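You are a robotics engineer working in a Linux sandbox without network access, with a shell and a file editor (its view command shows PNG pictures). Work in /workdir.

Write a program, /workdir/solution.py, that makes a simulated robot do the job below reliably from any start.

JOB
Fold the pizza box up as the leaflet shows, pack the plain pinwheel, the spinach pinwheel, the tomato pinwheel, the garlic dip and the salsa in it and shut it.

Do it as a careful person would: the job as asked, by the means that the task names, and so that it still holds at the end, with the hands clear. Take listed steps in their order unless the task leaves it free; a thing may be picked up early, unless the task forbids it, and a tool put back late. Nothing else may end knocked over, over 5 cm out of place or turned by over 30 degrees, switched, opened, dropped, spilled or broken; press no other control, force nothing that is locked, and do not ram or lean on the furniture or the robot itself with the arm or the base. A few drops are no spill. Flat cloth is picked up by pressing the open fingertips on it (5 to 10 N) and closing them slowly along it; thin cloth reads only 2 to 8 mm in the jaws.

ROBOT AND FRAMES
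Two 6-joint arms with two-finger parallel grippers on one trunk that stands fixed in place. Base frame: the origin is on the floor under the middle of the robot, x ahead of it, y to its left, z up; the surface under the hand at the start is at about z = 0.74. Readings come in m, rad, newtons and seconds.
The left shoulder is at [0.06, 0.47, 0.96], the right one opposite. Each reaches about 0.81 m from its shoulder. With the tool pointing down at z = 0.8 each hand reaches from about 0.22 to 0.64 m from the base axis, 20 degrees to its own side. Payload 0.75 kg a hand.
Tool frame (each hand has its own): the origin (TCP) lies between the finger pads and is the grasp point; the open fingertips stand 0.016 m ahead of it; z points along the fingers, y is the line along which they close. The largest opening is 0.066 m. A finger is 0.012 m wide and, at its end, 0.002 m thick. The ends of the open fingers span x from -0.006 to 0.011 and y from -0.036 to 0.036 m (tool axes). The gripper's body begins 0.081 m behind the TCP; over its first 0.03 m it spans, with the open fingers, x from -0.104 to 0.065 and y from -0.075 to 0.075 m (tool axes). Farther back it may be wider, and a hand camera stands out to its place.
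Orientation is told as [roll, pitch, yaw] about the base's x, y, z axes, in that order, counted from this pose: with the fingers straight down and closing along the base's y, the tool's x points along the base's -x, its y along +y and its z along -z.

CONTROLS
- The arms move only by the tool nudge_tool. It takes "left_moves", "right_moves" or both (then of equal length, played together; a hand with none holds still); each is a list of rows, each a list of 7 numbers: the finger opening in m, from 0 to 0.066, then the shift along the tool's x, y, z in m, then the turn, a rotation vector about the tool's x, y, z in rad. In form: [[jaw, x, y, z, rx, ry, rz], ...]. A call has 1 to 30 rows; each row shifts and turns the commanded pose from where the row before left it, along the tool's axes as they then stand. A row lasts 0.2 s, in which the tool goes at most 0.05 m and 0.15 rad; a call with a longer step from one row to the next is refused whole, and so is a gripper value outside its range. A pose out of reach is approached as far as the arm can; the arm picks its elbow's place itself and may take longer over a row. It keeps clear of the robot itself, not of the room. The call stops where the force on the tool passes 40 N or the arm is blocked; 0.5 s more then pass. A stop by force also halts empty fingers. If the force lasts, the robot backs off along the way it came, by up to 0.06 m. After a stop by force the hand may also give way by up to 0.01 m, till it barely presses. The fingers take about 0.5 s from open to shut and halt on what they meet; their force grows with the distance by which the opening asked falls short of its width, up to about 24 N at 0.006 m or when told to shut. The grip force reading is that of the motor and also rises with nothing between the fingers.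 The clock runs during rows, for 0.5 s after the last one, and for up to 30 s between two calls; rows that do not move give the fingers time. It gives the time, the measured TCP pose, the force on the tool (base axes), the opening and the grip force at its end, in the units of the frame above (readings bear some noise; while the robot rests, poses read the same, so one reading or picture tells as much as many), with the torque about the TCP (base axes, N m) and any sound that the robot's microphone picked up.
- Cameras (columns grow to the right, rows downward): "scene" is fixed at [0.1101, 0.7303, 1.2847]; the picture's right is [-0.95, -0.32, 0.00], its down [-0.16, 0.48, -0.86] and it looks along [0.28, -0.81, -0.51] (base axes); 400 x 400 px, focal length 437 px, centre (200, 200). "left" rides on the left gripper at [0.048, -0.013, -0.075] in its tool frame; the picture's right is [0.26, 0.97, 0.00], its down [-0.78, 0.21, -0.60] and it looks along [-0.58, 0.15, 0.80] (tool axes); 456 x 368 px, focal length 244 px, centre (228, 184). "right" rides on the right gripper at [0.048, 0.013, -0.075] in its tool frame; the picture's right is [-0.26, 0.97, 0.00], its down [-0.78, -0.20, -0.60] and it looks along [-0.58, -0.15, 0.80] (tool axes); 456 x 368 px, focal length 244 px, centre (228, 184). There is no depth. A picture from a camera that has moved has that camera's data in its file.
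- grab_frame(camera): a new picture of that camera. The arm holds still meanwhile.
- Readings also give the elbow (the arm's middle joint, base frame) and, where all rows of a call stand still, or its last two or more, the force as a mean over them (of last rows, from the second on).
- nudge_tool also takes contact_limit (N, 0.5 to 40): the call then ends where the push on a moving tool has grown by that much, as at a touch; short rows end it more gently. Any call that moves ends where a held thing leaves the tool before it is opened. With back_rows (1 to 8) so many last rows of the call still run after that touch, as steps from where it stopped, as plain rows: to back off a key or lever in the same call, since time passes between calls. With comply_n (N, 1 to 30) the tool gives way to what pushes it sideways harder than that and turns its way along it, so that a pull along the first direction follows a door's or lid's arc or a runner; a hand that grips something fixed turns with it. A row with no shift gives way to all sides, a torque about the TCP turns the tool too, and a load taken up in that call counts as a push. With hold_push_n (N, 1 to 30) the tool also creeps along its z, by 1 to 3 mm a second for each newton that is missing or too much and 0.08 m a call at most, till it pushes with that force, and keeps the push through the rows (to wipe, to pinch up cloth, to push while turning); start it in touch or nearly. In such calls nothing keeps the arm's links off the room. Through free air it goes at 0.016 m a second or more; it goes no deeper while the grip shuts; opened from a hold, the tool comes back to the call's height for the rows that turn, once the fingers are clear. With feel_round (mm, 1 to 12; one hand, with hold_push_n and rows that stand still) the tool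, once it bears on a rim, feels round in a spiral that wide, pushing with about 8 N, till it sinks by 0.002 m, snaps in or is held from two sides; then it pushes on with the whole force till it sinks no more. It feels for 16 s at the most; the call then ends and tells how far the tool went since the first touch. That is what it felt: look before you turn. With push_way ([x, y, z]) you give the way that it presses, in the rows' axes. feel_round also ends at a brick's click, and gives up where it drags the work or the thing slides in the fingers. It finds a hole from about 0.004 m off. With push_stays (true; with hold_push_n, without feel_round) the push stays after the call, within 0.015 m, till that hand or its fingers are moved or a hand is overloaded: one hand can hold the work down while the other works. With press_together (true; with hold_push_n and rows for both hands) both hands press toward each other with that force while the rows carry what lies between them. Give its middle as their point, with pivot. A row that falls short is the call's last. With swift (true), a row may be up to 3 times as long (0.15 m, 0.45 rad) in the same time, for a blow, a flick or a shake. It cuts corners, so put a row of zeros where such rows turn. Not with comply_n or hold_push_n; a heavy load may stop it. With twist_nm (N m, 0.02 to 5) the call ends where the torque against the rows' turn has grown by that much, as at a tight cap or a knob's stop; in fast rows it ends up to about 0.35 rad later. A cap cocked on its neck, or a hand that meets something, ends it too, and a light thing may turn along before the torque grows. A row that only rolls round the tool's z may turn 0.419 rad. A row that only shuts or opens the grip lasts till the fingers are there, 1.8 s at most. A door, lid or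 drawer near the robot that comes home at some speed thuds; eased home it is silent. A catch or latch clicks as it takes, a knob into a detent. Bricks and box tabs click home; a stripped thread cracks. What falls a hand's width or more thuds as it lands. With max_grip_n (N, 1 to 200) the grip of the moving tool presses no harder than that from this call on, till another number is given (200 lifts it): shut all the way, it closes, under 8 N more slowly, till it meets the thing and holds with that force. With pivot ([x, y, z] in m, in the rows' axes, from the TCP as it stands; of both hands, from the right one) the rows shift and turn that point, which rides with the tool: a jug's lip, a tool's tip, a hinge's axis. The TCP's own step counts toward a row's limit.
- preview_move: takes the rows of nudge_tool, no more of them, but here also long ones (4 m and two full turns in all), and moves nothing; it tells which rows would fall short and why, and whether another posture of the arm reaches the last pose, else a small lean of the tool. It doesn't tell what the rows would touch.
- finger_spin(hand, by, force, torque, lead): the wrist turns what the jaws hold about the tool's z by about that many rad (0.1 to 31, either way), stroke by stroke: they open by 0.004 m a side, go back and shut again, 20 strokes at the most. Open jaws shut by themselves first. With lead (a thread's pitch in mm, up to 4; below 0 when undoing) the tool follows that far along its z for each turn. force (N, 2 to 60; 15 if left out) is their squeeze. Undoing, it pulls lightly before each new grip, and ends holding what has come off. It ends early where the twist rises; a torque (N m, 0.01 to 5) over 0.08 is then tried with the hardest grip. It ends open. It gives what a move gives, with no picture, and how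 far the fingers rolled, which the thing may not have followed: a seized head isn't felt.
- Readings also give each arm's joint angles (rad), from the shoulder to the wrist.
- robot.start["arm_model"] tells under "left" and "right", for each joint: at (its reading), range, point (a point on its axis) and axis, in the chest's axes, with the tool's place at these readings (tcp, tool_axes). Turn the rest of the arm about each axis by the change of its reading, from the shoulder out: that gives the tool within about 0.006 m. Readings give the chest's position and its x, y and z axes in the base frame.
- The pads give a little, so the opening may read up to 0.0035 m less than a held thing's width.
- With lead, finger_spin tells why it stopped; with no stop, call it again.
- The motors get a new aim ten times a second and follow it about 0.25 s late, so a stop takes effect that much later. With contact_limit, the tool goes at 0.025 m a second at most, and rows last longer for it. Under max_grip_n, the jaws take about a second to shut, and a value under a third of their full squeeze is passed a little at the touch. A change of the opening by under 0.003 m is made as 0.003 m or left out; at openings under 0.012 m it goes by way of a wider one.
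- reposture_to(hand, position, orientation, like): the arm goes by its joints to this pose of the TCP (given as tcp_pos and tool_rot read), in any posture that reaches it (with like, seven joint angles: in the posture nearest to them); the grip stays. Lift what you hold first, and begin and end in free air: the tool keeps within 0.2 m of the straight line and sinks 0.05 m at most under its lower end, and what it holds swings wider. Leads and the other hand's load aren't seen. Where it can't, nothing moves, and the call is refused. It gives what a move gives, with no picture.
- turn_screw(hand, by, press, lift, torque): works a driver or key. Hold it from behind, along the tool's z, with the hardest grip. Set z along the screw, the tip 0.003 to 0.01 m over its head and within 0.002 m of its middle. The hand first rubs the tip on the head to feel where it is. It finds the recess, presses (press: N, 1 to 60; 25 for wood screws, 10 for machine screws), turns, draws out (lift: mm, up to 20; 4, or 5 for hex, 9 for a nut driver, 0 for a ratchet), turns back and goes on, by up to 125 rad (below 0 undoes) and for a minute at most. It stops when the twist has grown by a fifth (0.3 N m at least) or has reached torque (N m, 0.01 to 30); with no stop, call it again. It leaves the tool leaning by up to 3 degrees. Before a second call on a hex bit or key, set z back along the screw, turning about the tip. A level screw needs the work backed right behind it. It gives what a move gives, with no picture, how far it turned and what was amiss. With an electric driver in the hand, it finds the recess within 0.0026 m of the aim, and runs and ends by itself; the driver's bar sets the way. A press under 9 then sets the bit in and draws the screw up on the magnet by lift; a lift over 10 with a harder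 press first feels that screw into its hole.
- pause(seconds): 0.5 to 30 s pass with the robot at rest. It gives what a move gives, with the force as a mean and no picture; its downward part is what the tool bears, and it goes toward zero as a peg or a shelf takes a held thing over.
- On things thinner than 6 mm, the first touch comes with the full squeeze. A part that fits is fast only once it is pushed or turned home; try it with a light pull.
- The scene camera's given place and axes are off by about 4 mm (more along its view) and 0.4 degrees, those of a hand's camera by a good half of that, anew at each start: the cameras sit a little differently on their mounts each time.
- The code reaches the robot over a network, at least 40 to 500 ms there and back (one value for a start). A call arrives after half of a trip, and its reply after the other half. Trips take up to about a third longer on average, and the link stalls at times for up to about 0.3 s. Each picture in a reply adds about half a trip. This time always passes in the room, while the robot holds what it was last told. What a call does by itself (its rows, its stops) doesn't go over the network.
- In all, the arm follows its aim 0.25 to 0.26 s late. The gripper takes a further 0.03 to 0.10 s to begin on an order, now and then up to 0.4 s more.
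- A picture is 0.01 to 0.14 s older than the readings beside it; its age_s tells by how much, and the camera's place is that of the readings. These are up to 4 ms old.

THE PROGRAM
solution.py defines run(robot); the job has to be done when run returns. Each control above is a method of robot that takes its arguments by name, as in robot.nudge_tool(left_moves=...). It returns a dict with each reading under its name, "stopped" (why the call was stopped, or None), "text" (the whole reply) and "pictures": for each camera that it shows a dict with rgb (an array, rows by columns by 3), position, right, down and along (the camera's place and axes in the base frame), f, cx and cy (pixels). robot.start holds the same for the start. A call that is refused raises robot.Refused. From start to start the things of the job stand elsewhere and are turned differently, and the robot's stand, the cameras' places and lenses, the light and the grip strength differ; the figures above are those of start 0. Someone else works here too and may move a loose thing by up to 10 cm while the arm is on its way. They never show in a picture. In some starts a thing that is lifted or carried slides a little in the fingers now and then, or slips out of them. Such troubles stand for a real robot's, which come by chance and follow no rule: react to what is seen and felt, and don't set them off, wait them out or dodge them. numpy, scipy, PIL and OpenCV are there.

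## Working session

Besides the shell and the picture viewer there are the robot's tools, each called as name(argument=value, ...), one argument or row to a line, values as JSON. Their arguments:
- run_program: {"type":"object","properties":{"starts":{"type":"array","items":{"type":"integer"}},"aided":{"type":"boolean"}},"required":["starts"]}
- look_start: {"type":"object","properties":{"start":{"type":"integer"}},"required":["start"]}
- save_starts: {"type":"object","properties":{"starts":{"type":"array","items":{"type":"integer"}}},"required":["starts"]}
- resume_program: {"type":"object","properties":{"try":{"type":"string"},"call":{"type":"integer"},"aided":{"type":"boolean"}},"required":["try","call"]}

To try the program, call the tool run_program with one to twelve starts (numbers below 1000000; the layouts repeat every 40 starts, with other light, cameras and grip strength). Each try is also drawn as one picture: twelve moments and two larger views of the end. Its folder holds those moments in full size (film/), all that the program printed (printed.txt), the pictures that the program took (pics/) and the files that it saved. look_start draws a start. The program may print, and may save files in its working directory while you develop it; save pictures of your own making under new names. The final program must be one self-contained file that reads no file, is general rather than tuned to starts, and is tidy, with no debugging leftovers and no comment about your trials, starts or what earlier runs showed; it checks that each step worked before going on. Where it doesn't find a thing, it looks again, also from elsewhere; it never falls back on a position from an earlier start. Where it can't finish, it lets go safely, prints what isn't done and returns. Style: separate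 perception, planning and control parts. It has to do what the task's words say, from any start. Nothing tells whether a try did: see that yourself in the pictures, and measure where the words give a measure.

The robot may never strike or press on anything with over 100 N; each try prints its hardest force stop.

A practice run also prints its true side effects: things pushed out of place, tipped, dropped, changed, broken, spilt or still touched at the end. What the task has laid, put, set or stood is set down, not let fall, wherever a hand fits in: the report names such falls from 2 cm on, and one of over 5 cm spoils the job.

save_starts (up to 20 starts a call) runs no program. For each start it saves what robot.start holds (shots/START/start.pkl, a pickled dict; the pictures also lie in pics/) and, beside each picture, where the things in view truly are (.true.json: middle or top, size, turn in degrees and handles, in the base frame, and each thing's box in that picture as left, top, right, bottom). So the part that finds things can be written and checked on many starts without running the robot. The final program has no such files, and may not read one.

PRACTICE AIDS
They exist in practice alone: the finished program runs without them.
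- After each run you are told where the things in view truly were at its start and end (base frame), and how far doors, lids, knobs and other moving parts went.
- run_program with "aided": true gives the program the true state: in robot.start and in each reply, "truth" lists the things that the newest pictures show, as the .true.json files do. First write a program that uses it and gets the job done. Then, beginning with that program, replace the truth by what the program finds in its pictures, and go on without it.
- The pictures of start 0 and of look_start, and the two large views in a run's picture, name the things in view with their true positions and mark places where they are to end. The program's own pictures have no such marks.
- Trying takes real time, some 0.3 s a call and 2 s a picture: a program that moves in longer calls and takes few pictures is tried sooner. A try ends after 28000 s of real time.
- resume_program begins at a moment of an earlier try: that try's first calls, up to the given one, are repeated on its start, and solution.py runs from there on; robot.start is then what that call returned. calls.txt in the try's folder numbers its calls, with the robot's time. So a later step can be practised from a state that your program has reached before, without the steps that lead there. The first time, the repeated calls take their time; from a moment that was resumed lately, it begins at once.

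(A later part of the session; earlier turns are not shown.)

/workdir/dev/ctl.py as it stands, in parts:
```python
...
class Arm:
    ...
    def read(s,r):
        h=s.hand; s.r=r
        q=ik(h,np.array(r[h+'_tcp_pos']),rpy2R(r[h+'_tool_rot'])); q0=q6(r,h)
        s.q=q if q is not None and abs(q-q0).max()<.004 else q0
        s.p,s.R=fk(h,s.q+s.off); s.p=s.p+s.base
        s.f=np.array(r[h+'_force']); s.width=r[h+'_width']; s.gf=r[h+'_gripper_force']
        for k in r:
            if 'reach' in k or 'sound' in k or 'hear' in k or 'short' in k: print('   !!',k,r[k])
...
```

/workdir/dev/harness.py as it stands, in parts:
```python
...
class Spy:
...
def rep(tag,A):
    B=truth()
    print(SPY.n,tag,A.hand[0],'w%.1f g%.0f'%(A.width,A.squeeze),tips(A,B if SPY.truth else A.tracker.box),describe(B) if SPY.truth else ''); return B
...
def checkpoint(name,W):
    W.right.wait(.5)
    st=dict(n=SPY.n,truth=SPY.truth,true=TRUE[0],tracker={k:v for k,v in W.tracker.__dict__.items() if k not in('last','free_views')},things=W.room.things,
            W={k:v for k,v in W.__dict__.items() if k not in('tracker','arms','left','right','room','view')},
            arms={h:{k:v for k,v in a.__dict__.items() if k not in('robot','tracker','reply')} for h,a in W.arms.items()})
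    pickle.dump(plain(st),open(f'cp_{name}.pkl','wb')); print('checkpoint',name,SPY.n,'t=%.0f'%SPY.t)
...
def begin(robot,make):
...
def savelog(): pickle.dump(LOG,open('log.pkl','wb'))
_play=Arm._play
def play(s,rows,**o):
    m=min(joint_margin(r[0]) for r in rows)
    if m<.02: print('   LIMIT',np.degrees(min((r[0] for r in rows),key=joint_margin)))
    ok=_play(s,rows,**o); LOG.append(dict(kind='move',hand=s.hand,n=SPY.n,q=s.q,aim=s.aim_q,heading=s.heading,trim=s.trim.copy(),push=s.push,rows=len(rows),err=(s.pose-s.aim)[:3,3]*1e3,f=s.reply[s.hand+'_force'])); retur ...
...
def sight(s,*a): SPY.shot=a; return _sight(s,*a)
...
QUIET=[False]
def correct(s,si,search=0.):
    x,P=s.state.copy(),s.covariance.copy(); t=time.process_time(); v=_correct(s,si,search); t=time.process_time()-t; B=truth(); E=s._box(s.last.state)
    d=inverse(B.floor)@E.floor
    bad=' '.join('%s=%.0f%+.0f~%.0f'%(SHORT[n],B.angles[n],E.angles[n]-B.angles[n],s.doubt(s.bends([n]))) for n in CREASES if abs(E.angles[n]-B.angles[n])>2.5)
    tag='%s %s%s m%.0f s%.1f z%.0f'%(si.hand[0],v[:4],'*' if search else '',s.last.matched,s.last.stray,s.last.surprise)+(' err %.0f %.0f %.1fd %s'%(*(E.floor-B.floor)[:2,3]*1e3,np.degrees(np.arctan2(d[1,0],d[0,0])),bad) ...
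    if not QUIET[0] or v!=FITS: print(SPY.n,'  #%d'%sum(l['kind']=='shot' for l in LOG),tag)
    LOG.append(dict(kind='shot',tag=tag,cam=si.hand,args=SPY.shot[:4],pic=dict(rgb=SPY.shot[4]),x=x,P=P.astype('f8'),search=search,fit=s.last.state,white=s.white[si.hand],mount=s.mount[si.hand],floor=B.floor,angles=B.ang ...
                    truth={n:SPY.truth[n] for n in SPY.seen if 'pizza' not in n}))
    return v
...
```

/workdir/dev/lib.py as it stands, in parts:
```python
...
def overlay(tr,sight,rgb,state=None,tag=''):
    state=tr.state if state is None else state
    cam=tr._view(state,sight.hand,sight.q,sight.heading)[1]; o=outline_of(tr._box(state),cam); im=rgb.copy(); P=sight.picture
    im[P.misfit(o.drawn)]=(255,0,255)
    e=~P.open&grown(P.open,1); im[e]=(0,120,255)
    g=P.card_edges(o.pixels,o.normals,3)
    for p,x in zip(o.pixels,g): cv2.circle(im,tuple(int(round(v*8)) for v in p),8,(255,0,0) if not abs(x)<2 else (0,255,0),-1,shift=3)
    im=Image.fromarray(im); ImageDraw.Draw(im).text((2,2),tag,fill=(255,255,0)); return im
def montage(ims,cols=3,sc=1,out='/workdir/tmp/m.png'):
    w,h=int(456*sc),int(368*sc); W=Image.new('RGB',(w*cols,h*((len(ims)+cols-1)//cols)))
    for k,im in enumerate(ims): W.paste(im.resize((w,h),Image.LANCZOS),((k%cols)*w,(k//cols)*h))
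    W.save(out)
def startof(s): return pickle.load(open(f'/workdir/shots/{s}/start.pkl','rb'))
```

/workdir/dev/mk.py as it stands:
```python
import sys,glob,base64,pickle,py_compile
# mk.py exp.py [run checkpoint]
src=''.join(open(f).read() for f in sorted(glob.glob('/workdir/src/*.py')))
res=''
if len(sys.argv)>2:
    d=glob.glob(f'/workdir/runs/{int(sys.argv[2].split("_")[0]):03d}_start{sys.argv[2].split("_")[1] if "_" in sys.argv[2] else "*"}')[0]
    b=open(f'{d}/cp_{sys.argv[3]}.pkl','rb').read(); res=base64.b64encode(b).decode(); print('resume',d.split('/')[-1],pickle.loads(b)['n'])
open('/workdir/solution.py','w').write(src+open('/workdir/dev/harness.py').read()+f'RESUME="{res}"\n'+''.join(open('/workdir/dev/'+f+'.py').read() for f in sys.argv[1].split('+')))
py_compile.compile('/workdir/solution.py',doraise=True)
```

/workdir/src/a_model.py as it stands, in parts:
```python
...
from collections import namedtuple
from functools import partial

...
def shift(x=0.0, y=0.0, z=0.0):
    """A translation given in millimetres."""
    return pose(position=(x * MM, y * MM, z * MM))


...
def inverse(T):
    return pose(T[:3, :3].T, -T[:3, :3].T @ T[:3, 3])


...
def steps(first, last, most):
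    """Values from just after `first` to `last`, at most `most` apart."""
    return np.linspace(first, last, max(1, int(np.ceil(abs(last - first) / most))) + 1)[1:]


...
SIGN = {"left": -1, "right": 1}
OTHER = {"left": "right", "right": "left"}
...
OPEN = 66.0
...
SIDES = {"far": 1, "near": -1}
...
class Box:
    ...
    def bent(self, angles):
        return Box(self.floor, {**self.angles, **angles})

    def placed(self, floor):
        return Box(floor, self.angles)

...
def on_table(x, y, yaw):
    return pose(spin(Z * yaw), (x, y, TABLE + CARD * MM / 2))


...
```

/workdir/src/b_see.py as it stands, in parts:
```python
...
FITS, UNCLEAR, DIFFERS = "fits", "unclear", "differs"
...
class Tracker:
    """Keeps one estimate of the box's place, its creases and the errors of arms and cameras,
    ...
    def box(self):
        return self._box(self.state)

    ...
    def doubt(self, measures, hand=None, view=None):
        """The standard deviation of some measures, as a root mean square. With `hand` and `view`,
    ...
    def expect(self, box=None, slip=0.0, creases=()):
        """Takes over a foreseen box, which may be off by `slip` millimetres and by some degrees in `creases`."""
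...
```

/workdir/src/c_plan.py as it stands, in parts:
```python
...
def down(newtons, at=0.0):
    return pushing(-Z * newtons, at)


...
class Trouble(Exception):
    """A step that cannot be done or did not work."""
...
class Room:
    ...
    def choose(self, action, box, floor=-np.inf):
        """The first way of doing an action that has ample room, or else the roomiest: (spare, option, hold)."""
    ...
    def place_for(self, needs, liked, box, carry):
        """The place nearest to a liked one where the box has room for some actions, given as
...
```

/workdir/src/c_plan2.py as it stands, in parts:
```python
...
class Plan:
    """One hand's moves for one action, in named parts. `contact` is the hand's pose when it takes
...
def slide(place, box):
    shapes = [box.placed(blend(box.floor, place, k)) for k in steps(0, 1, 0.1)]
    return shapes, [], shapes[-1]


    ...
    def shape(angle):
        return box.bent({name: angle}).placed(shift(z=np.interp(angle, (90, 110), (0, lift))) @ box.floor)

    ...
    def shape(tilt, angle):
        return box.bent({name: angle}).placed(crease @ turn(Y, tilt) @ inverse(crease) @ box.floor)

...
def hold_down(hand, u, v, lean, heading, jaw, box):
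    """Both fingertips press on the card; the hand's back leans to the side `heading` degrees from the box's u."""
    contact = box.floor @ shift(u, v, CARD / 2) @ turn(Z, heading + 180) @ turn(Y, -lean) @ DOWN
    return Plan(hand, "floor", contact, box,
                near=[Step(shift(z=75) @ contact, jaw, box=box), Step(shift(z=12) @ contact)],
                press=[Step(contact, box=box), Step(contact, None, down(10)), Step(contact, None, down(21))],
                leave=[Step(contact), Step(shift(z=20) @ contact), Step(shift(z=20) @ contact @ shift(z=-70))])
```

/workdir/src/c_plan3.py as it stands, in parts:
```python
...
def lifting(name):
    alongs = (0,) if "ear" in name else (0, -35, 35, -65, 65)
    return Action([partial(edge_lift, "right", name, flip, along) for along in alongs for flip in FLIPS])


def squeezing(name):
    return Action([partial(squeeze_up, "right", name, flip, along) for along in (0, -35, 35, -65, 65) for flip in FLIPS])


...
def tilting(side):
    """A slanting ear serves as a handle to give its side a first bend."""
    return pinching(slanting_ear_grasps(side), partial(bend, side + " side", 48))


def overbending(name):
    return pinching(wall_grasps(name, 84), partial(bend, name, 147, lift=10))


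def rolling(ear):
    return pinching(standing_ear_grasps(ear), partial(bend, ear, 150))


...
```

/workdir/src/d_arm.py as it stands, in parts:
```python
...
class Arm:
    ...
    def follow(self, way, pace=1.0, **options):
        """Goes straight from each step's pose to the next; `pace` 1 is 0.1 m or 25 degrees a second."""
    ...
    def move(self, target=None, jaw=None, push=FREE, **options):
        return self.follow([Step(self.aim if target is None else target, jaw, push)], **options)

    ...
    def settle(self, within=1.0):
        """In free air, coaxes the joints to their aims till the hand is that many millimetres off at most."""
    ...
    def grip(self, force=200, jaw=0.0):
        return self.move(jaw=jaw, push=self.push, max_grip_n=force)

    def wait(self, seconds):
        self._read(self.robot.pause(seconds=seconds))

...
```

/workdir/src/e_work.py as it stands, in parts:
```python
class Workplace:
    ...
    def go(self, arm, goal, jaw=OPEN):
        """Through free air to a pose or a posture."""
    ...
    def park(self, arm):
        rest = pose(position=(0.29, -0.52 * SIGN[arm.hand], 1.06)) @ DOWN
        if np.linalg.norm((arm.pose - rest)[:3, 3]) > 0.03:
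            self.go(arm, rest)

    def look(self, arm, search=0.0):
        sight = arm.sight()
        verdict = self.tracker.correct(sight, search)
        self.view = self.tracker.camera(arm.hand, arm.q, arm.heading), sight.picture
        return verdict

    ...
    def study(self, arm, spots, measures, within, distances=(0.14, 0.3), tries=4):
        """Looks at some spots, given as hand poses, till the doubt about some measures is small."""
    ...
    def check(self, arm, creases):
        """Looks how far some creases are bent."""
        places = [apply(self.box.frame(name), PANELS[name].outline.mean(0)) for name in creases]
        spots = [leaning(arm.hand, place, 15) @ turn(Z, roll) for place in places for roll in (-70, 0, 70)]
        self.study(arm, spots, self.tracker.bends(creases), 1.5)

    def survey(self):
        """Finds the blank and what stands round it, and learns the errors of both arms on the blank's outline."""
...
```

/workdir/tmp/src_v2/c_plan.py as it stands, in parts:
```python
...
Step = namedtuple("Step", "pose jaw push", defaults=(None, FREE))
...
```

```bash
cd /workdir && cat >> src/c_plan2.py <<'EOF'


def drag(hand, u, v, lean, heading, place, box):
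    """Both fingertips press on the card and take it along over the table."""
    hold = hold_down(hand, u, v, lean, heading, OPEN, box)
    poses = [shape.floor @ inverse(box.floor) @ hold.contact for shape in slide(place, box)[0]]
    return Plan(hand, "floor", hold.contact, box.placed(place), near=hold["near"], press=[Step(hold.contact, None, down(6))],
                work=[Step(T, None, down(6)) for T in poses], leave=[Step(poses[-1]), Step(shift(z=60) @ poses[-1])])
EOF
cat > src/f_job.py <<'EOF'


# ======================================================================================
# THE JOB
# ======================================================================================

class Hands(Workplace):
    """Carries out actions on the box."""

    def approach(self, option, hand):
        """Brings a hand to the start of its moves, and returns them as planned after a last look from there."""
        arm = self.arms[hand]
        for _ in range(3):
            plan = option(self.box)
            misses = self.tracker.misses(hand, plan.contact, plan.panel)
            if self.tracker.doubt(misses) > 2.5:
                self.study(arm, [plan.contact], misses, 1.5, tries=2)
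                plan = option(self.box)
            self.go(arm, plan.start.pose, plan.start.jaw)
            if self.look(arm) == DIFFERS:
                self.tracker.expect(slip=30)
                raise Trouble("the box is not where it was")
            fresh = option(self.box)
            if np.linalg.norm((fresh.contact - plan.contact)[:3, 3]) < 0.012:
                return fresh
        raise Trouble("the box does not keep its place")

    @contextmanager
    def doing(self, action, slip, creases):
        """Gets the hands ready for an action, and afterwards frees them and takes over its expected result."""
        spare, option, hold = self.room.choose(action, self.box)
        if spare < -3:
            raise Trouble("there is no room for the hands")
        hand = option(self.box).hand
        arm, other, holding = self.arms[hand], self.arms[OTHER[hand]], None
        self.park(arm if hold else other)
        if hold:
            holding = self.approach(hold, other.hand)
            self.lead(other, holding["near"] + holding["press"])
        try:
            plan = self.approach(option, hand)
            try:
                yield arm, plan
                self.lead(arm, plan["leave"], max_grip_n=200)
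            except Trouble:
                self.back_off(arm)
                raise
            finally:
                self.tracker.expect(plan.result, slip, creases)
        finally:
            if holding and not other.follow(holding["leave"]):
                self.back_off(other)

    @staticmethod
    def lead(arm, way, **options):
        if not arm.follow(way, **options):
            raise Trouble(f"the {arm.hand} hand was stopped")

    def back_off(self, arm):
        arm.move(jaw=max(arm.width + 14, 24), max_grip_n=200)
        arm.move(arm.aim @ shift(z=-50))

    def lift(self, name):
        with self.doing(lifting(name), 6, {name: 9}) as (arm, plan):
            self.lead(arm, plan["near"])
            arm.settle(1.2 if self.box.angles[name] < 5 else 3)
            self.lead(arm, plan["press"])
            self.lead(arm, plan["shut"], max_grip_n=5 if "ear" in name else 8)
            self.lead(arm, plan["lean"])

    def squeeze(self, name):
        with self.doing(squeezing(name), 10, {name: 10}) as (arm, plan):
            self.lead(arm, plan["near"] + plan["press"])
            self.lead(arm, plan["shut"], max_grip_n=200)
            arm.grip()
            self.lead(arm, plan["work"] + plan["back"])

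    def handle(self, action, creases, seconds=0.0, slip=9):
        with self.doing(action, slip, creases) as (arm, plan):
            self.lead(arm, plan["near"])
            arm.grip()
            if arm.width < 0.9:
                raise Trouble("the fingers missed the card")
            self.lead(arm, plan["work"])
            if seconds:
                arm.wait(seconds)
            self.lead(arm, plan["back"])

    def shove(self, action):
        with self.doing(action, 15, {}) as (arm, plan):
            self.lead(arm, plan["near"] + plan["press"])
            self.lead(arm, plan["work"], pace=0.7)
EOF
sed -i 's/^from functools import partial/from contextlib import contextmanager\nfrom functools import partial/' src/a_model.py
python3 - <<'EOF'
s=open('/workdir/dev/harness.py').read()
s+='''TALK=[True]
def lead(arm,way,**o):
    ok=arm.follow(way,**o)
    if TALK[0] and way: rep('   .',arm)
    if not ok: raise Trouble(f"the {arm.hand} hand was stopped")
Hands.lead=staticmethod(lead)
'''
open('/workdir/dev/harness.py','w').write(s)
EOF
cat > dev/h2.py <<'EOF'
def run(robot):
    W=begin(robot,Hands)
    try:
        QUIET[0]=False
        W.survey()
        checkpoint('s',W)
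        for P in (on_table(.36,-.2,0),on_table(.36,-.2,0)):
            W.shove(Action([partial(drag,'right',0,v,0,h,P) for v in(-90,-150) for h in (-90,180)]))
            W.check(W.right,['far back ear'])
        checkpoint('t',W)
    finally: savelog()
EOF
python3 dev/mk.py h2
```

```text
(no output)
```

run_program(
  starts=[4],
  aided=true,
)

```text
start 4: the program ran to its end; ended at 151 s after 68 calls; force stops 0; side effects: none; picture: runs/042_start4/film.png
truly, at the start (base frame, m): pizza box middle [0.362, -0.012, 0.741], turned -179.0 degrees; plain pinwheel middle [0.312, 0.239, 0.754], turned 93.0 degrees; pizza box inside top [0.362, -0.014, 0.743], turned -179.0 degrees; spinach pinwheel middle [0.397, 0.243, 0.754], turned 163.0 degrees; tomato pinwheel middle [0.482, 0.247, 0.754], turned -127.0 degrees; garlic dip middle [0.348, 0.323, 0.754], turned -87.0 degrees; salsa middle [0.438, 0.327, 0.754], turned -87.0 degrees; pizza box front wall middle [0.36, 0.114, 0.741], turned to -0.0 degrees (shut 90.0, open 0.0); pizza box right side middle [0.241, -0.015, 0.741], turned to 0.0 degrees (shut 90.0, open 0.0); pizza box wall top middle [0.36, 0.142, 0.741], turned to -0.0 degrees (shut 90.0, open 0.0); pizza box left side middle [0.484, -0.01, 0.741], turned to 0.0 degrees (shut 90.0, open 0.0); pizza box back wall middle [0.365, -0.139, 0.741], turned to -0.0 degrees (shut 90.0, open 0.0); pizza box inner wall middle [0.359, 0.169, 0.741], turned to 0.0 degrees (shut 90.0, open 0.0); pizza box left front ear middle [0.481, 0.117, 0.741], turned to -0.0 degrees (shut 90.0, open 0.0); pizza box left back ear middle [0.485, -0.136, 0.741], turned to 0.0 degrees (shut 90.0, open 0.0); small orange t-shirt middle [0.422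, 0.568, 0.772], its own corners (two of the hem, then the upper outer ends) [[0.501, 0.573, 0.741], [0.429, 0.565, 0.741], [0.373, 0.667, 0.741], [0.477, 0.491, 0.741]], the middle of its top edge [0.338, 0.591, 0.745], 20% lying open
truly, at the end (base frame, m): pizza box middle [0.355, -0.167, 0.742], turned -173.0 degrees; plain pinwheel middle [0.312, 0.239, 0.754], turned 93.0 degrees; pizza box inside top [0.355, -0.169, 0.743], turned -173.0 degrees; spinach pinwheel middle [0.397, 0.243, 0.754], turned 163.0 degrees; tomato pinwheel middle [0.482, 0.247, 0.754], turned -127.0 degrees; garlic dip middle [0.348, 0.323, 0.754], turned -87.0 degrees; salsa middle [0.438, 0.327, 0.754], turned -87.0 degrees; pizza box left back ear middle [0.489, -0.278, 0.742], turned to 0.0 degrees (shut 90.0, open 0.0); pizza box left lid wing middle [0.494, -0.403, 0.742], turned to 0.0 degrees (shut 90.0, open 0.0); pizza box back wall middle [0.369, -0.293, 0.741], turned to -0.0 degrees (shut 90.0, open 0.0); pizza box lid middle [0.383, -0.413, 0.741], turned to 0.0 degrees (shut 90.0, open 0.0); pizza box left side middle [0.475, -0.153, 0.742], turned to 0.0 degrees (shut 90.0, open 0.0); pizza box lid flap middle [0.397, -0.529, 0.742], turned to 0.0 degrees (shut 90.0, open 0.0); pizza box right lid wing middle [0.273, -0.429, 0.742], turned to 0.0 degrees (shut 90.0, open 0.0); pizza box right back ear middle [0.249, -0.306, 0.742], turned to 0.0 degrees (shut 90.0, open 0.0); pizza box right side middle [0.234, -0.181, 0.742], turned to 0.0 degrees (shut 90.0, open 0.0)
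truly, parts that move: pizza box front wall turns from 90 (shut) to 0 (open) degrees: -0 at the start, -0 to -0 on the way, -0 at the end; pizza box right side turns from 90 (shut) to 0 (open) degrees: 0 at the start, 0 to 0 on the way, 0 at the end; pizza box wall top turns from 90 (shut) to 0 (open) degrees: -0 at the start, -0 to -0 on the way, 0 at the end; pizza box left side turns from 90 (shut) to 0 (open) degrees: 0 at the start, 0 to 0 on the way, 0 at the end; pizza box back wall turns from 90 (shut) to 0 (open) degrees: -0 at the start, -0 to -0 on the way, -0 at the end; pizza box inner wall turns from 90 (shut) to 0 (open) degrees: 0 at the start, 0 to 0 on the way, 0 at the end; pizza box left front ear turns from 90 (shut) to 0 (open) degrees: -0 at the start, -0 to -0 on the way, 0 at the end; pizza box left back ear turns from 90 (shut) to 0 (open) degrees: 0 at the start, 0 to 0 on the way, 0 at the end
5   #0 r fits* m348 s0.0 z5 err 12 5 -2.7d 
7   #1 r fits m818 s0.1 z4 err 6 -4 -0.6d 
9   #2 r fits m725 s0.2 z3 err 7 -5 -0.9d 
11   #3 r fits m593 s0.2 z2 err 5 -5 -0.8d 
13   #4 r uncl m0 s0.0 z0 err 5 -5 -0.8d 
15   #5 r uncl m0 s0.0 z0 err 5 -5 -0.8d 
17   #6 r fits m455 s0.0 z4 err 5 -5 -0.8d 
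19   #7 r fits m530 s0.0 z1 err 5 -5 -0.8d 
21   #8 r fits m647 s0.1 z3 err 5 -5 -0.9d 
23   #9 r fits m488 s0.0 z6 err 6 -6 -1.0d 
26   #10 l fits m657 s0.0 z5 err -4 2 0.2d 
28   #11 l fits m690 s0.1 z1 err -5 2 0.2d 
30   #12 l fits m710 s0.0 z3 err -4 1 0.4d 
32   #13 l fits m195 s0.4 z0 err -4 1 0.4d 
34   #14 l fits m212 s0.6 z0 err -4 1 0.3d 
36   #15 l uncl m0 s0.0 z0 err -4 1 0.3d 
38   #16 l fits m544 s0.0 z2 err -4 2 0.2d 
40   #17 l fits m310 s0.0 z4 err -4 2 0.2d 
42   #18 l fits m464 s0.0 z2 err -4 2 0.3d 
44   #19 l fits m390 s0.4 z1 err -5 2 0.3d 
checkpoint s 45 t=97
49   #20 r fits m661 s0.1 z1 err -5 2 0.2d 
50    . r w65.7 g0 (26 -89 3.0) (-40 -90 3.2) [362 -12 0.9d] 
51    . r w65.9 g0 (21 -171 2.5) (-45 -168 2.4) [358 -119 3.8d] 
52    . r w65.9 g0 (24 -174 62.0) (-42 -169 61.9) [358 -120 3.8d] 
54   #21 r diff m178 s6.8 z0 err -0 -89 -3.5d 
55   #22 r fits* m651 s0.1 z3 err -6 3 0.5d 
57   #23 r fits m404 s0.3 z6 err -6 2 0.7d 
59   #24 r fits m624 s0.1 z3 err -5 2 0.5d 
60    . r w65.8 g0 (26 -90 3.0) (-40 -90 3.1) [358 -120 3.7d] 
61    . r w65.9 g0 (23 -125 2.8) (-43 -118 2.8) [354 -167 6.7d] 
62    . r w65.9 g0 (24 -126 64.1) (-41 -118 63.7) [355 -167 6.6d] 
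64   #25 r diff m106 s7.5 z2 err 0 -33 -1.4d 
65   #26 r fits* m510 s0.0 z1 err -6 -2 1.0d 
67   #27 r fits m477 s0.0 z2 err -5 -1 0.8d 
checkpoint t 68 t=151
```

```bash
cd /workdir && python3 - <<'EOF'
s=open('src/c_plan2.py').read()
s=s.replace('''near=hold["near"], press=[Step(hold.contact, None, down(6))],
                work=[Step(T, None, down(6)) for T in poses]''','''near=hold["near"], press=[Step(hold.contact, None, down(13))],
                work=[Step(T, None, down(13)) for T in poses]''')
open('src/c_plan2.py','w').write(s)
s=open('src/c_plan3.py').read()
s+='''

def dragging(box, place):
    return Action([partial(drag, "right", u, v, lean, heading, place)
                   for v in (-90, -170, 0) for u in (0, 50, -50) for lean, heading in ((0, -90), (20, -120))])
'''
open('src/c_plan3.py','w').write(s)
s=open('src/f_job.py').read()
s+='''
    def make_room(self, needs, liked):
        """Moves the box if the hands lack room for the coming actions, given as (action, crease angles)
        with the next one first; True if it did."""
        spares = [self.room.choose(action, self.box.bent(angles))[0] for action, angles in needs]
        if min(spares) > 3:
            return False
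        for moving, move in ((carrying, partial(self.handle, creases={})), (dragging, self.shove)):
            if moving(self.box, self.box.floor).options:
                spare, place = self.room.place_for(needs, liked, self.box, partial(moving, self.box))
                if spare > max(min(spares) + 3, -3) or spare > -3 > spares[0]:
                    move(moving(self.box, place))
                    return True
            if spares[0] > 0:
                break
        return False


class Job(Hands):
    """The leaflet's steps. Each looks at what the box is like and does the next thing, till its goal is seen to be met."""

    def achieve(self, step, creases, tries, goal):
        for _ in range(tries):
            try:
                if step():
                    return
            except Trouble as trouble:
                print(f"{goal}: {trouble}; trying again")
            self.check(self.right, creases)
        raise Trouble(goal)

    def raise_sides(self):
        def ease(side):
            ear = side + " back ear"
            return min(self.room.choose(lifting(ear), self.box)[0], self.room.choose(tilting(side), self.box.bent({ear: 20}))[0], 5)

        for side in sorted(SIDES, key=ease, reverse=True):
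            self.achieve(partial(self._raise_side, side), [side + " side", side + " back ear"], 24, f"fold the {side} side up")

    def _raise_side(self, side):
        wall, ear = side + " side", side + " back ear"
        angle = self.box.angles[wall]
        if angle > 81:
            return True
        stages = [(lifting(ear), {}), (tilting(side), {ear: 20}), (lifting(wall), {wall: 20}),
                  (squeezing(wall), {wall: 32}), (overbending(wall), {wall: 62})]
        stage = 4 if angle > 48 else 3 if angle > 28 else 2 if angle > 12 else int(self.box.angles[ear] > 13)
        if self.make_room([(stages[stage][0], {})] + stages[stage + 1:], (0.37 - 0.02 * SIDES[side], -0.2, 0)):
            return False
        if stage in (0, 2):
            self.lift(wall if stage else ear)
        elif stage == 1:
            self.handle(tilting(side), {wall: 8, ear: 5}, 8)
        elif stage == 3:
            self.squeeze(wall)
        else:
            self.handle(overbending(wall), {wall: 6}, 10)

    def turn_ears_in(self, end):
        for side in SIDES:
            self.achieve(partial(self._turn_ear_in, side, end), [f"{side} {end} ear"], 8, f"turn the {side} {end} ear in")

    def _turn_ear_in(self, side, end):
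        ear = f"{side} {end} ear"
        if self.box.angles[ear] > 72:
            return True
        ears = [f"{side} {end} ear" for side in SIDES]
        if not self.make_room([(rolling(name), {}) for name in ears if self.box.angles[name] <= 72], (0.36, -0.22, 0)):
            self.handle(rolling(ear), {ear: 6}, 3)
'''
open('src/f_job.py','w').write(s)
s=open('dev/harness.py').read()
s+='''_doing=Hands.doing
def doing(s,action,slip,creases):
    sp,o,h=s.room.choose(action,s.box)
    def nm(o): return o and o.func.__name__+str([tuple(a) if isinstance(a,Grasp) else a.func.__name__ if isinstance(a,partial) else a for a in o.args if not isinstance(a,np.ndarray)]).replace("'","").replace('right, ','')
    print(SPY.n,'==',nm(o),nm(h) or '','spare %.0f t=%.0f'%(sp,SPY.t)); return _doing(s,action,slip,creases)
Hands.doing=doing
'''
open('dev/harness.py','w').write(s)
EOF
cat > dev/h3.py <<'EOF'
def run(robot):
    W=begin(robot,Job)
    try:
        QUIET[0]=False
        W.raise_sides()
        checkpoint('a',W)
        W.turn_ears_in('front')
        checkpoint('b',W)
    finally: savelog()
EOF
python3 dev/mk.py h3 42 s
```

```text
resume 042_start4 45
```

resume_program(
  try="042_start4",
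  call=45,
  aided=true,
)

```text
start 4: the program crashed; ended at 97 s after 0 calls; force stops 0; side effects: none; picture: runs/043_start4/film.png
truly, at the start (base frame, m): pizza box middle [0.362, -0.012, 0.741], turned -179.0 degrees; plain pinwheel middle [0.312, 0.239, 0.754], turned 93.0 degrees; pizza box inside top [0.362, -0.014, 0.743], turned -179.0 degrees; spinach pinwheel middle [0.397, 0.243, 0.754], turned 163.0 degrees; tomato pinwheel middle [0.482, 0.247, 0.754], turned -127.0 degrees; garlic dip middle [0.348, 0.323, 0.754], turned -87.0 degrees; salsa middle [0.438, 0.327, 0.754], turned -87.0 degrees; pizza box front wall middle [0.36, 0.114, 0.741], turned to -0.0 degrees (shut 90.0, open 0.0); pizza box right side middle [0.241, -0.015, 0.741], turned to 0.0 degrees (shut 90.0, open 0.0); pizza box wall top middle [0.36, 0.142, 0.741], turned to -0.0 degrees (shut 90.0, open 0.0); pizza box left side middle [0.484, -0.01, 0.741], turned to 0.0 degrees (shut 90.0, open 0.0); pizza box back wall middle [0.365, -0.139, 0.741], turned to -0.0 degrees (shut 90.0, open 0.0); pizza box inner wall middle [0.359, 0.169, 0.741], turned to 0.0 degrees (shut 90.0, open 0.0); pizza box left front ear middle [0.481, 0.117, 0.741], turned to -0.0 degrees (shut 90.0, open 0.0); pizza box left back ear middle [0.485, -0.136, 0.741], turned to 0.0 degrees (shut 90.0, open 0.0); small orange t-shirt middle [0.422, 0.568, 0.772], its own corners (two of the hem, then the upper outer ends) [[0.501, 0.573, 0.741], [0.429, 0.565, 0.741], [0.373, 0.667, 0.741], [0.477, 0.491, 0.741]], the middle of its top edge [0.338, 0.591, 0.745], 20% lying open
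truly, at the end (base frame, m): pizza box middle [0.362, -0.012, 0.741], turned -179.0 degrees; plain pinwheel middle [0.312, 0.239, 0.754], turned 93.0 degrees; spinach pinwheel middle [0.397, 0.243, 0.754], turned 163.0 degrees; tomato pinwheel middle [0.482, 0.247, 0.754], turned -127.0 degrees; garlic dip middle [0.348, 0.323, 0.754], turned -87.0 degrees; salsa middle [0.438, 0.327, 0.754], turned -87.0 degrees; pizza box inner wall middle [0.359, 0.169, 0.741], turned to 0.0 degrees (shut 90.0, open 0.0); pizza box wall top middle [0.36, 0.142, 0.741], turned to -0.0 degrees (shut 90.0, open 0.0); pizza box front wall middle [0.36, 0.114, 0.741], turned to -0.0 degrees (shut 90.0, open 0.0); black serving tray middle [0.395, 0.284, 0.746], turned -87.0 degrees; pizza box left front ear middle [0.481, 0.117, 0.741], turned to -0.0 degrees (shut 90.0, open 0.0); pizza box left side middle [0.484, -0.01, 0.741], turned to 0.0 degrees (shut 90.0, open 0.0); pizza box right side middle [0.241, -0.015, 0.741], turned to 0.0 degrees (shut 90.0, open 0.0); pizza box back wall middle [0.365, -0.139, 0.741], turned to -0.0 degrees (shut 90.0, open 0.0); pizza box lid flap middle [0.369, -0.376, 0.741], turned to 0.0 degrees (shut 90.0, open 0.0); small orange t-shirt middle [0.422, 0.568, 0.772], its own corners (two of the hem, then the upper outer ends) [[0.501, 0.573, 0.741], [0.429, 0.565, 0.741], [0.373, 0.667, 0.741], [0.477, 0.491, 0.741]], the middle of its top edge [0.338, 0.591, 0.745], 20% lying open
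truly, parts that move: pizza box front wall turns from 90 (shut) to 0 (open) degrees: -0 at the start, -0 to -0 on the way, -0 at the end; pizza box right side turns from 90 (shut) to 0 (open) degrees: 0 at the start, 0 to 0 on the way, 0 at the end; pizza box wall top turns from 90 (shut) to 0 (open) degrees: -0 at the start, -0 to -0 on the way, -0 at the end; pizza box left side turns from 90 (shut) to 0 (open) degrees: 0 at the start, 0 to 0 on the way, 0 at the end; pizza box back wall turns from 90 (shut) to 0 (open) degrees: -0 at the start, -0 to -0 on the way, -0 at the end; pizza box inner wall turns from 90 (shut) to 0 (open) degrees: 0 at the start, 0 to 0 on the way, 0 at the end; pizza box left front ear turns from 90 (shut) to 0 (open) degrees: -0 at the start, -0 to -0 on the way, -0 at the end; pizza box left back ear turns from 90 (shut) to 0 (open) degrees: 0 at the start, 0 to 0 on the way, 0 at the end
Traceback (most recent call last):
  File "solution.py", line 1730, in run
    W=begin(robot,Job)
  File "solution.py", line 1688, in begin
    SPY=Spy(robot,st['n'] if st else 0); W=make(SPY)
                                           ~~~~^^^^^
  File "solution.py", line 1342, in __init__
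    self.tracker = Tracker(robot.start)
                   ~~~~~~~^^^^^^^^^^^^^
  File "solution.py", line 517, in __init__
    shot = start["pictures"][hand]
           ~~~~~~~~~~~~~~~~~^^^^^^
KeyError: 'left'
```

```bash
cd /workdir && python3 - <<'EOF'
s=open('dev/harness.py').read()
s=s.replace("SPY=Spy(robot,st['n'] if st else 0); W=make(SPY)","""SPY=Spy(robot,st['n'] if st else 0)
    if st: SPY.start={**robot.start,'pictures':{h:dict(right=X,down=Y,along=Z,position=X,f=1,cx=1,cy=1,rgb=np.zeros((2,2,3))) for h in SIGN}}
    W=make(SPY)""")
open('dev/harness.py','w').write(s)
EOF
python3 dev/mk.py h3 42 s; wc -l src/*
```

```text
resume 042_start4 45
  235 src/a_model.py
  501 src/b_see.py
  255 src/c_plan.py
  128 src/c_plan2.py
   67 src/c_plan3.py
  149 src/d_arm.py
  117 src/e_work.py
  161 src/f_job.py
 1613 total
```

resume_program(
  try="042_start4",
  call=45,
  aided=true,
)

```text
start 4: the program crashed; ended at 298 s after 75 calls; force stops 0; side effects: pizza box right side is still touched; picture: runs/044_start4/film.png
truly, at the start (base frame, m): pizza box middle [0.362, -0.012, 0.741], turned -179.0 degrees; plain pinwheel middle [0.312, 0.239, 0.754], turned 93.0 degrees; pizza box inside top [0.362, -0.014, 0.743], turned -179.0 degrees; spinach pinwheel middle [0.397, 0.243, 0.754], turned 163.0 degrees; tomato pinwheel middle [0.482, 0.247, 0.754], turned -127.0 degrees; garlic dip middle [0.348, 0.323, 0.754], turned -87.0 degrees; salsa middle [0.438, 0.327, 0.754], turned -87.0 degrees; pizza box front wall middle [0.36, 0.114, 0.741], turned to -0.0 degrees (shut 90.0, open 0.0); pizza box right side middle [0.241, -0.015, 0.741], turned to 0.0 degrees (shut 90.0, open 0.0); pizza box wall top middle [0.36, 0.142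, 0.741], turned to -0.0 degrees (shut 90.0, open 0.0); pizza box left side middle [0.484, -0.01, 0.741], turned to 0.0 degrees (shut 90.0, open 0.0); pizza box back wall middle [0.365, -0.139, 0.741], turned to -0.0 degrees (shut 90.0, open 0.0); pizza box inner wall middle [0.359, 0.169, 0.741], turned to 0.0 degrees (shut 90.0, open 0.0); pizza box left front ear middle [0.481, 0.117, 0.741], turned to -0.0 degrees (shut 90.0, open 0.0); pizza box left back ear middle [0.485, -0.136, 0.741], turned to 0.0 degrees (shut 90.0, open 0.0); small orange t-shirt middle [0.422, 0.568, 0.772], its own corners (two of the hem, then the upper outer ends) [[0.501, 0.573, 0.741], [0.429, 0.565, 0.741], [0.373, 0.667, 0.741], [0.477, 0.491, 0.741]], the middle of its top edge [0.338, 0.591, 0.745], 20% lying open
truly, at the end (base frame, m): pizza box middle [0.357, -0.202, 0.742], turned -180.0 degrees; plain pinwheel middle [0.312, 0.239, 0.754], turned 93.0 degrees; pizza box inside top [0.357, -0.204, 0.743], turned -180.0 degrees; spinach pinwheel middle [0.397, 0.243, 0.754], turned 163.0 degrees; tomato pinwheel middle [0.482, 0.247, 0.754], turned -127.0 degrees; garlic dip middle [0.348, 0.323, 0.754], turned -87.0 degrees; salsa middle [0.438, 0.327, 0.754], turned -87.0 degrees; pizza box right side middle [0.257, -0.203, 0.766], turned to 83.1 degrees (shut 90.0, open 0.0); pizza box right front ear middle [0.256, -0.075, 0.766], turned to -1.1 degrees (shut 90.0, open 0.0); pizza box front wall middle [0.356, -0.076, 0.742], turned to 0.4 degrees (shut 90.0, open 0.0); pizza box wall top middle [0.356, -0.048, 0.742], turned to 0.6 degrees (shut 90.0, open 0.0); pizza box inner wall middle [0.355, -0.021, 0.743], turned to 0.2 degrees (shut 90.0, open 0.0); pizza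 box back wall middle [0.358, -0.328, 0.742], turned to 0.0 degrees (shut 90.0, open 0.0); pizza box left side middle [0.478, -0.201, 0.742], turned to 1.1 degrees (shut 90.0, open 0.0); pizza box left front ear middle [0.477, -0.074, 0.742], turned to 1.0 degrees (shut 90.0, open 0.0); pizza box left back ear middle [0.479, -0.327, 0.742], turned to 0.5 degrees (shut 90.0, open 0.0)
truly, parts that move: pizza box front wall turns from 90 (shut) to 0 (open) degrees: -0 at the start, -0 to 0.8 on the way, 0.4 at the end; pizza box right side turns from 90 (shut) to 0 (open) degrees: 0 at the start, -0.1 to 140.9 on the way, 83.1 at the end; pizza box wall top turns from 90 (shut) to 0 (open) degrees: -0 at the start, -0 to 0.6 on the way, 0.6 at the end; pizza box left side turns from 90 (shut) to 0 (open) degrees: 0 at the start, 0 to 1.5 on the way, 1.1 at the end; pizza box back wall turns from 90 (shut) to 0 (open) degrees: -0 at the start, -2.2 to 0.5 on the way, 0 at the end; pizza box inner wall turns from 90 (shut) to 0 (open) degrees: 0 at the start, 0 to 0.2 on the way, 0.2 at the end; pizza box left front ear turns from 90 (shut) to 0 (open) degrees: -0 at the start, -0 to 1.3 on the way, 1 at the end; pizza box left back ear turns from 90 (shut) to 0 (open) degrees: 0 at the start, 0 to 0.5 on the way, 0.5 at the end
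-1 p2] BW=-1 FS=1 FFE=1 NS=86 NBE=27
103    . r w65.9 g0 (-157 2 74.2) (-91 2 74.5) [419 -153 -5.2d] FS=1 FFE=1 NS=56 NBE=27
105   #11 r fits m920 s0.0 z3 err -10 2 0.6d NS=56+5~1
105 == handling[(near side, 27, 0, 1, 0, 84), bend]  spare 14 t=253
107   #12 r fits m382 s0.0 z4 err -10 3 0.7d NS=56+5~1
108    . r w14.0 g0 (-127 -1 28.1) (-113 -1 29.6) [429 -154 -6.0d] FS=1 FFE=1 NS=56 NBE=27
110    . r w2.7 g33 (-76 -0 25.0) [413 -148 -3.7d z3 r-0 p1] BW=-2 FS=2 FFE=1 NS=138
112    . r w1.8 g33 (-103 -0 35.7) [414 -147 -4.6d] FS=1 FFE=1 NS=87
113    . r w27.9 g0 (-119 -3 84.7) (-91 -3 86.0) [414 -147 -4.5d] FS=1 FFE=1 NS=84
115   #13 r fits m715 s0.0 z3 err -8 2 0.1d NBE=-1+26~1
115 == handling[(near side, 27, -55, -1, 0, 84), slide]  spare 6 t=287
117   #14 r fits m412 s0.3 z4 err -7 3 -0.2d NBE=-1+26~1
118    . r w13.9 g0 (-98 58 31.9) (-112 58 30.3) [414 -147 -4.5d] FS=1 FFE=1 FWi=1 NS=84 NFE=-1
120    . r w1.8 g33 (-105 58 31.3) [357 -202 0.5d] FS=1 FFE=1 FWi=1 NS=83 NFE=-1
Traceback (most recent call last):
  File "solution.py", line 1735, in run
    W.raise_sides()
    ~~~~~~~~~~~~~^^
  File "solution.py", line 1582, in raise_sides
    self.achieve(partial(self._raise_side, side), [side + " side", side + " back ear"], 24, f"fold the {side} side up")
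    ~~~~~~~~~~~~^^^^^^^^^^^^^^^^^^^^^^^^^^^^^^^^^^^^^^^^^^^^^^^^^^^^^^^^^^^^^^^^^^^^^^^^^^^^^^^^^^^^^^^^^^^^^^^^^^^^^^^
  File "solution.py", line 1569, in achieve
    if step():
       ~~~~^^
  File "solution.py", line 1592, in _raise_side
    if self.make_room([(stages[stage][0], {})] + stages[stage + 1:], (0.37 - 0.02 * SIDES[side], -0.2, 0)):
       ~~~~~~~~~~~~~~^^^^^^^^^^^^^^^^^^^^^^^^^^^^^^^^^^^^^^^^^^^^^^^^^^^^^^^^^^^^^^^^^^^^^^^^^^^^^^^^^^^^^
  File "solution.py", line 1556, in make_room
    move(moving(self.box, place))
    ~~~~^^^^^^^^^^^^^^^^^^^^^^^^^
  File "solution.py", line 1539, in handle
    self.lead(arm, plan["back"])
    ~~~~~~~~~^^^^^^^^^^^^^^^^^^^
  File "solution.py", line 1720, in lead
    ok=arm.follow(way,**o)
  File "solution.py", line 1287, in follow
    return self._play(marks[1:], **options)
           ~~~~~~~~~~^^^^^^^^^^^^^^^^^^^^^^
  File "solution.py", line 1699, in play
    m=min(joint_margin(r[0]) for r in rows)
ValueError: min() iterable argument is empty
```

```bash
cd /workdir && cut -c1-125 runs/044_start4/printed.txt | head -56
```

```text
45 == drag[0, -90, 0, -90]  spare 14 t=97
49   #0 r fits m691 s0.2 z1 err -5 2 0.2d 
50    . r w65.2 g0 (25 -91 3.0) (-40 -92 3.2) [362 -12 0.9d] 
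51    . r w65.9 g0 (30 -127 2.6) (-36 -131 2.6) [395 -156 -2.6d] 
52    . r w65.9 g0 (34 -132 62.0) (-31 -135 62.0) [396 -158 -2.6d] 
54   #1 r fits m620 s0.1 z13 err -3 -0 0.5d 
54 == edge_lift[near back ear, 1, 0]  spare 14 t=124
56   #2 r fits m766 s0.6 z7 err -4 0 0.3d 
57    . r w65.9 g0 (-126 -157 8.3) (-127 -91 10.6) [396 -158 -2.6d] 
60    . r w65.9 g0 (-123 -157 1.1) (-123 -91 3.1) [396 -158 -2.6d] 
61    . r w61.7 g4 (-123 -153 1.4) (-123 -92 3.1) [396 -159 -2.6d] 
62    . r w58.2 g3 (-123 -135 42.1) (-124 -91 4.2) [398 -161 -3.7d] NBE=47
63    . r w65.9 g0 (-122 -161 57.0) (-124 -98 37.4) [400 -156 -4.3d] NBE=14
66   #3 r fits m454 s0.1 z3 err -3 3 0.2d 
66 == edge_lift[near back ear, 1, 0]  spare 14 t=149
68   #4 r fits m615 s0.2 z8 err -4 2 -0.2d 
69    . r w65.9 g0 (-127 -156 21.2) (-127 -90 23.4) [400 -156 -4.3d] NBE=14
70    . r w65.2 g0 (-127 -156 4.7) (-128 -90 3.4) [400 -156 -4.3d] NBE=14
71    . r w60.9 g6 (-128 -151 4.9) (-128 -90 3.4) [400 -156 -4.3d] NBE=16
72    . r w56.4 g2 (-128 -133 41.5) (-128 -90 4.3) [402 -157 -5.2d] NBE=61
73    . r w65.9 g0 (-125 -159 57.6) (-127 -96 38.2) [404 -152 -5.9d] NBE=27
75   #5 r fits m604 s0.0 z2 err -4 1 -0.4d NBE=27-3~1
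75 == handling[(near back ear, 38, -4, 1, -3, 47), bend]  spare 7 t=170
77   #6 r fits m682 s0.0 z8 err -4 2 -0.3d 
78    . r w12.0 g0 (-133 -128 21.7) (-133 -119 29.9) [404 -151 -6.2d z2 r-0 p0] NBE=38
80    . r w1.8 g32 (-103 -122 44.1) [409 -152 -6.2d z1 r1 p-0] NS=47 NBE=47
82    . r w1.8 g33 (-121 -122 39.3) [405 -151 -6.0d] NS=22 NBE=47
83    . r w27.9 g0 (-113 -167 68.2) (-105 -147 85.9) [406 -153 -5.2d] NS=22 NBE=28
86   #7 r fits m474 s0.2 z0 err -2 0 -1.0d NBE=28-3~1
86 == edge_lift[near side, 1, 0]  spare 14 t=202
89   #8 r fits m508 s0.0 z4 err -4 2 -0.1d NBE=28-3~1
90    . r w65.8 g0 (-156 3 28.3) (-90 3 30.6) [406 -153 -5.3d] NS=22 NBE=28
91    . r w59.4 g0 (-150 1 4.5) (-91 1 3.4) [405 -153 -5.3d] NS=22 NBE=28
92    . r w54.0 g4 (-145 1 4.3) (-91 2 3.4) [405 -153 -5.2d] NS=22 NBE=28
93    . r w47.6 g5 (-127 0 34.6) (-91 1 4.6) [406 -152 -4.6d] NS=69 NBE=28
94    . r w65.8 g0 (-165 2 57.5) (-102 1 38.2) [419 -153 -5.0d] NS=32 NBE=28
96   #9 r fits m688 s0.1 z4 err -7 3 -0.1d NBE=28-3~1
96 == squeeze_up[near side, 1, 0]  spare 14 t=230
98   #10 r fits m494 s0.0 z5 err -5 3 -0.1d NBE=28-3~1
99    . r w65.8 g0 (-159 2 3.9) (-94 2 3.6) [419 -153 -5.0d] NS=32 NBE=28
100    . r w6.2 g4 (-106 3 3.5) (-100 3 3.7) [420 -153 -5.1d z4 r0 p1] NS=78 NBE=27
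102    . r w2.4 g11 (-101 2 4.0) [418 -152 -5.2d z4 r-1 p2] BW=-1 FS=1 FFE=1 NS=86 NBE=27
103    . r w65.9 g0 (-157 2 74.2) (-91 2 74.5) [419 -153 -5.2d] FS=1 FFE=1 NS=56 NBE=27
105   #11 r fits m920 s0.0 z3 err -10 2 0.6d NS=56+5~1
105 == handling[(near side, 27, 0, 1, 0, 84), bend]  spare 14 t=253
107   #12 r fits m382 s0.0 z4 err -10 3 0.7d NS=56+5~1
108    . r w14.0 g0 (-127 -1 28.1) (-113 -1 29.6) [429 -154 -6.0d] FS=1 FFE=1 NS=56 NBE=27
110    . r w2.7 g33 (-76 -0 25.0) [413 -148 -3.7d z3 r-0 p1] BW=-2 FS=2 FFE=1 NS=138
112    . r w1.8 g33 (-103 -0 35.7) [414 -147 -4.6d] FS=1 FFE=1 NS=87
113    . r w27.9 g0 (-119 -3 84.7) (-91 -3 86.0) [414 -147 -4.5d] FS=1 FFE=1 NS=84
115   #13 r fits m715 s0.0 z3 err -8 2 0.1d NBE=-1+26~1
115 == handling[(near side, 27, -55, -1, 0, 84), slide]  spare 6 t=287
117   #14 r fits m412 s0.3 z4 err -7 3 -0.2d NBE=-1+26~1
118    . r w13.9 g0 (-98 58 31.9) (-112 58 30.3) [414 -147 -4.5d] FS=1 FFE=1 FWi=1 NS=84 NFE=-1
120    . r w1.8 g33 (-105 58 31.3) [357 -202 0.5d] FS=1 FFE=1 FWi=1 NS=83 NFE=-1
Traceback (most recent call last):
```

```bash
cd /workdir && cat > dev/show.py <<'EOF'
# show.py run cols scale idx...   overlays of logged looks -> tmp/m.png  (idx with 't' suffix: truth angles, 'r': raw)
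exec(open('/workdir/dev/lib.py').read())
def load(run):
    d=glob.glob('/workdir/runs/%03d_start%s'%(int(run.split('_')[0]),run.split('_')[1] if '_' in run else '*'))[0]
    return d,[l for l in pickle.load(open(d+'/log.pkl','rb')) if l['kind']=='shot']
def setup(d,l):
    tr=Tracker(startof(int(d.split('start')[-1]))) if 'lens' not in l else Tracker.__new__(Tracker)
    if 'lens' in l: tr.mount,tr.lens,tr.white,tr.free_views={l['cam']:l['mount']},{l['cam']:l['lens']},{},{}
    tr.state,tr.covariance=l['x'].copy(),l['P'].copy(); tr.white[l['cam']]=l['white']
    return tr,tr.sight(*l['args'],l['pic']['rgb'])
if __name__=='__main__':
    d,L=load(sys.argv[1]); ims=[]
    for a in sys.argv[4:]:
        l=L[int(a.rstrip('r'))]
        if 'x' not in l or a[-1]=='r':
            im=Image.fromarray(l['pic']['rgb']); ImageDraw.Draw(im).text((2,2),a+' '+l['tag'][:50],fill=(255,255,0)); ims.append(im); continue
        tr,si=setup(d,l); ims.append(overlay(tr,si,l['pic']['rgb'],l['fit'],a+' '+l['tag']))
    montage(ims,int(sys.argv[2]),float(sys.argv[3]))
EOF
sed -i "s/mount=s.mount\[si.hand\],/mount=s.mount[si.hand],lens=s.lens[si.hand],/" dev/harness.py
sed -i "s/^def play(s,rows,\*\*o):/def play(s,rows,**o):\n    if not rows: return True/" dev/harness.py
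python3 dev/show.py 44 2 1.3 11 12 13 14
```

```text
(no output)
```

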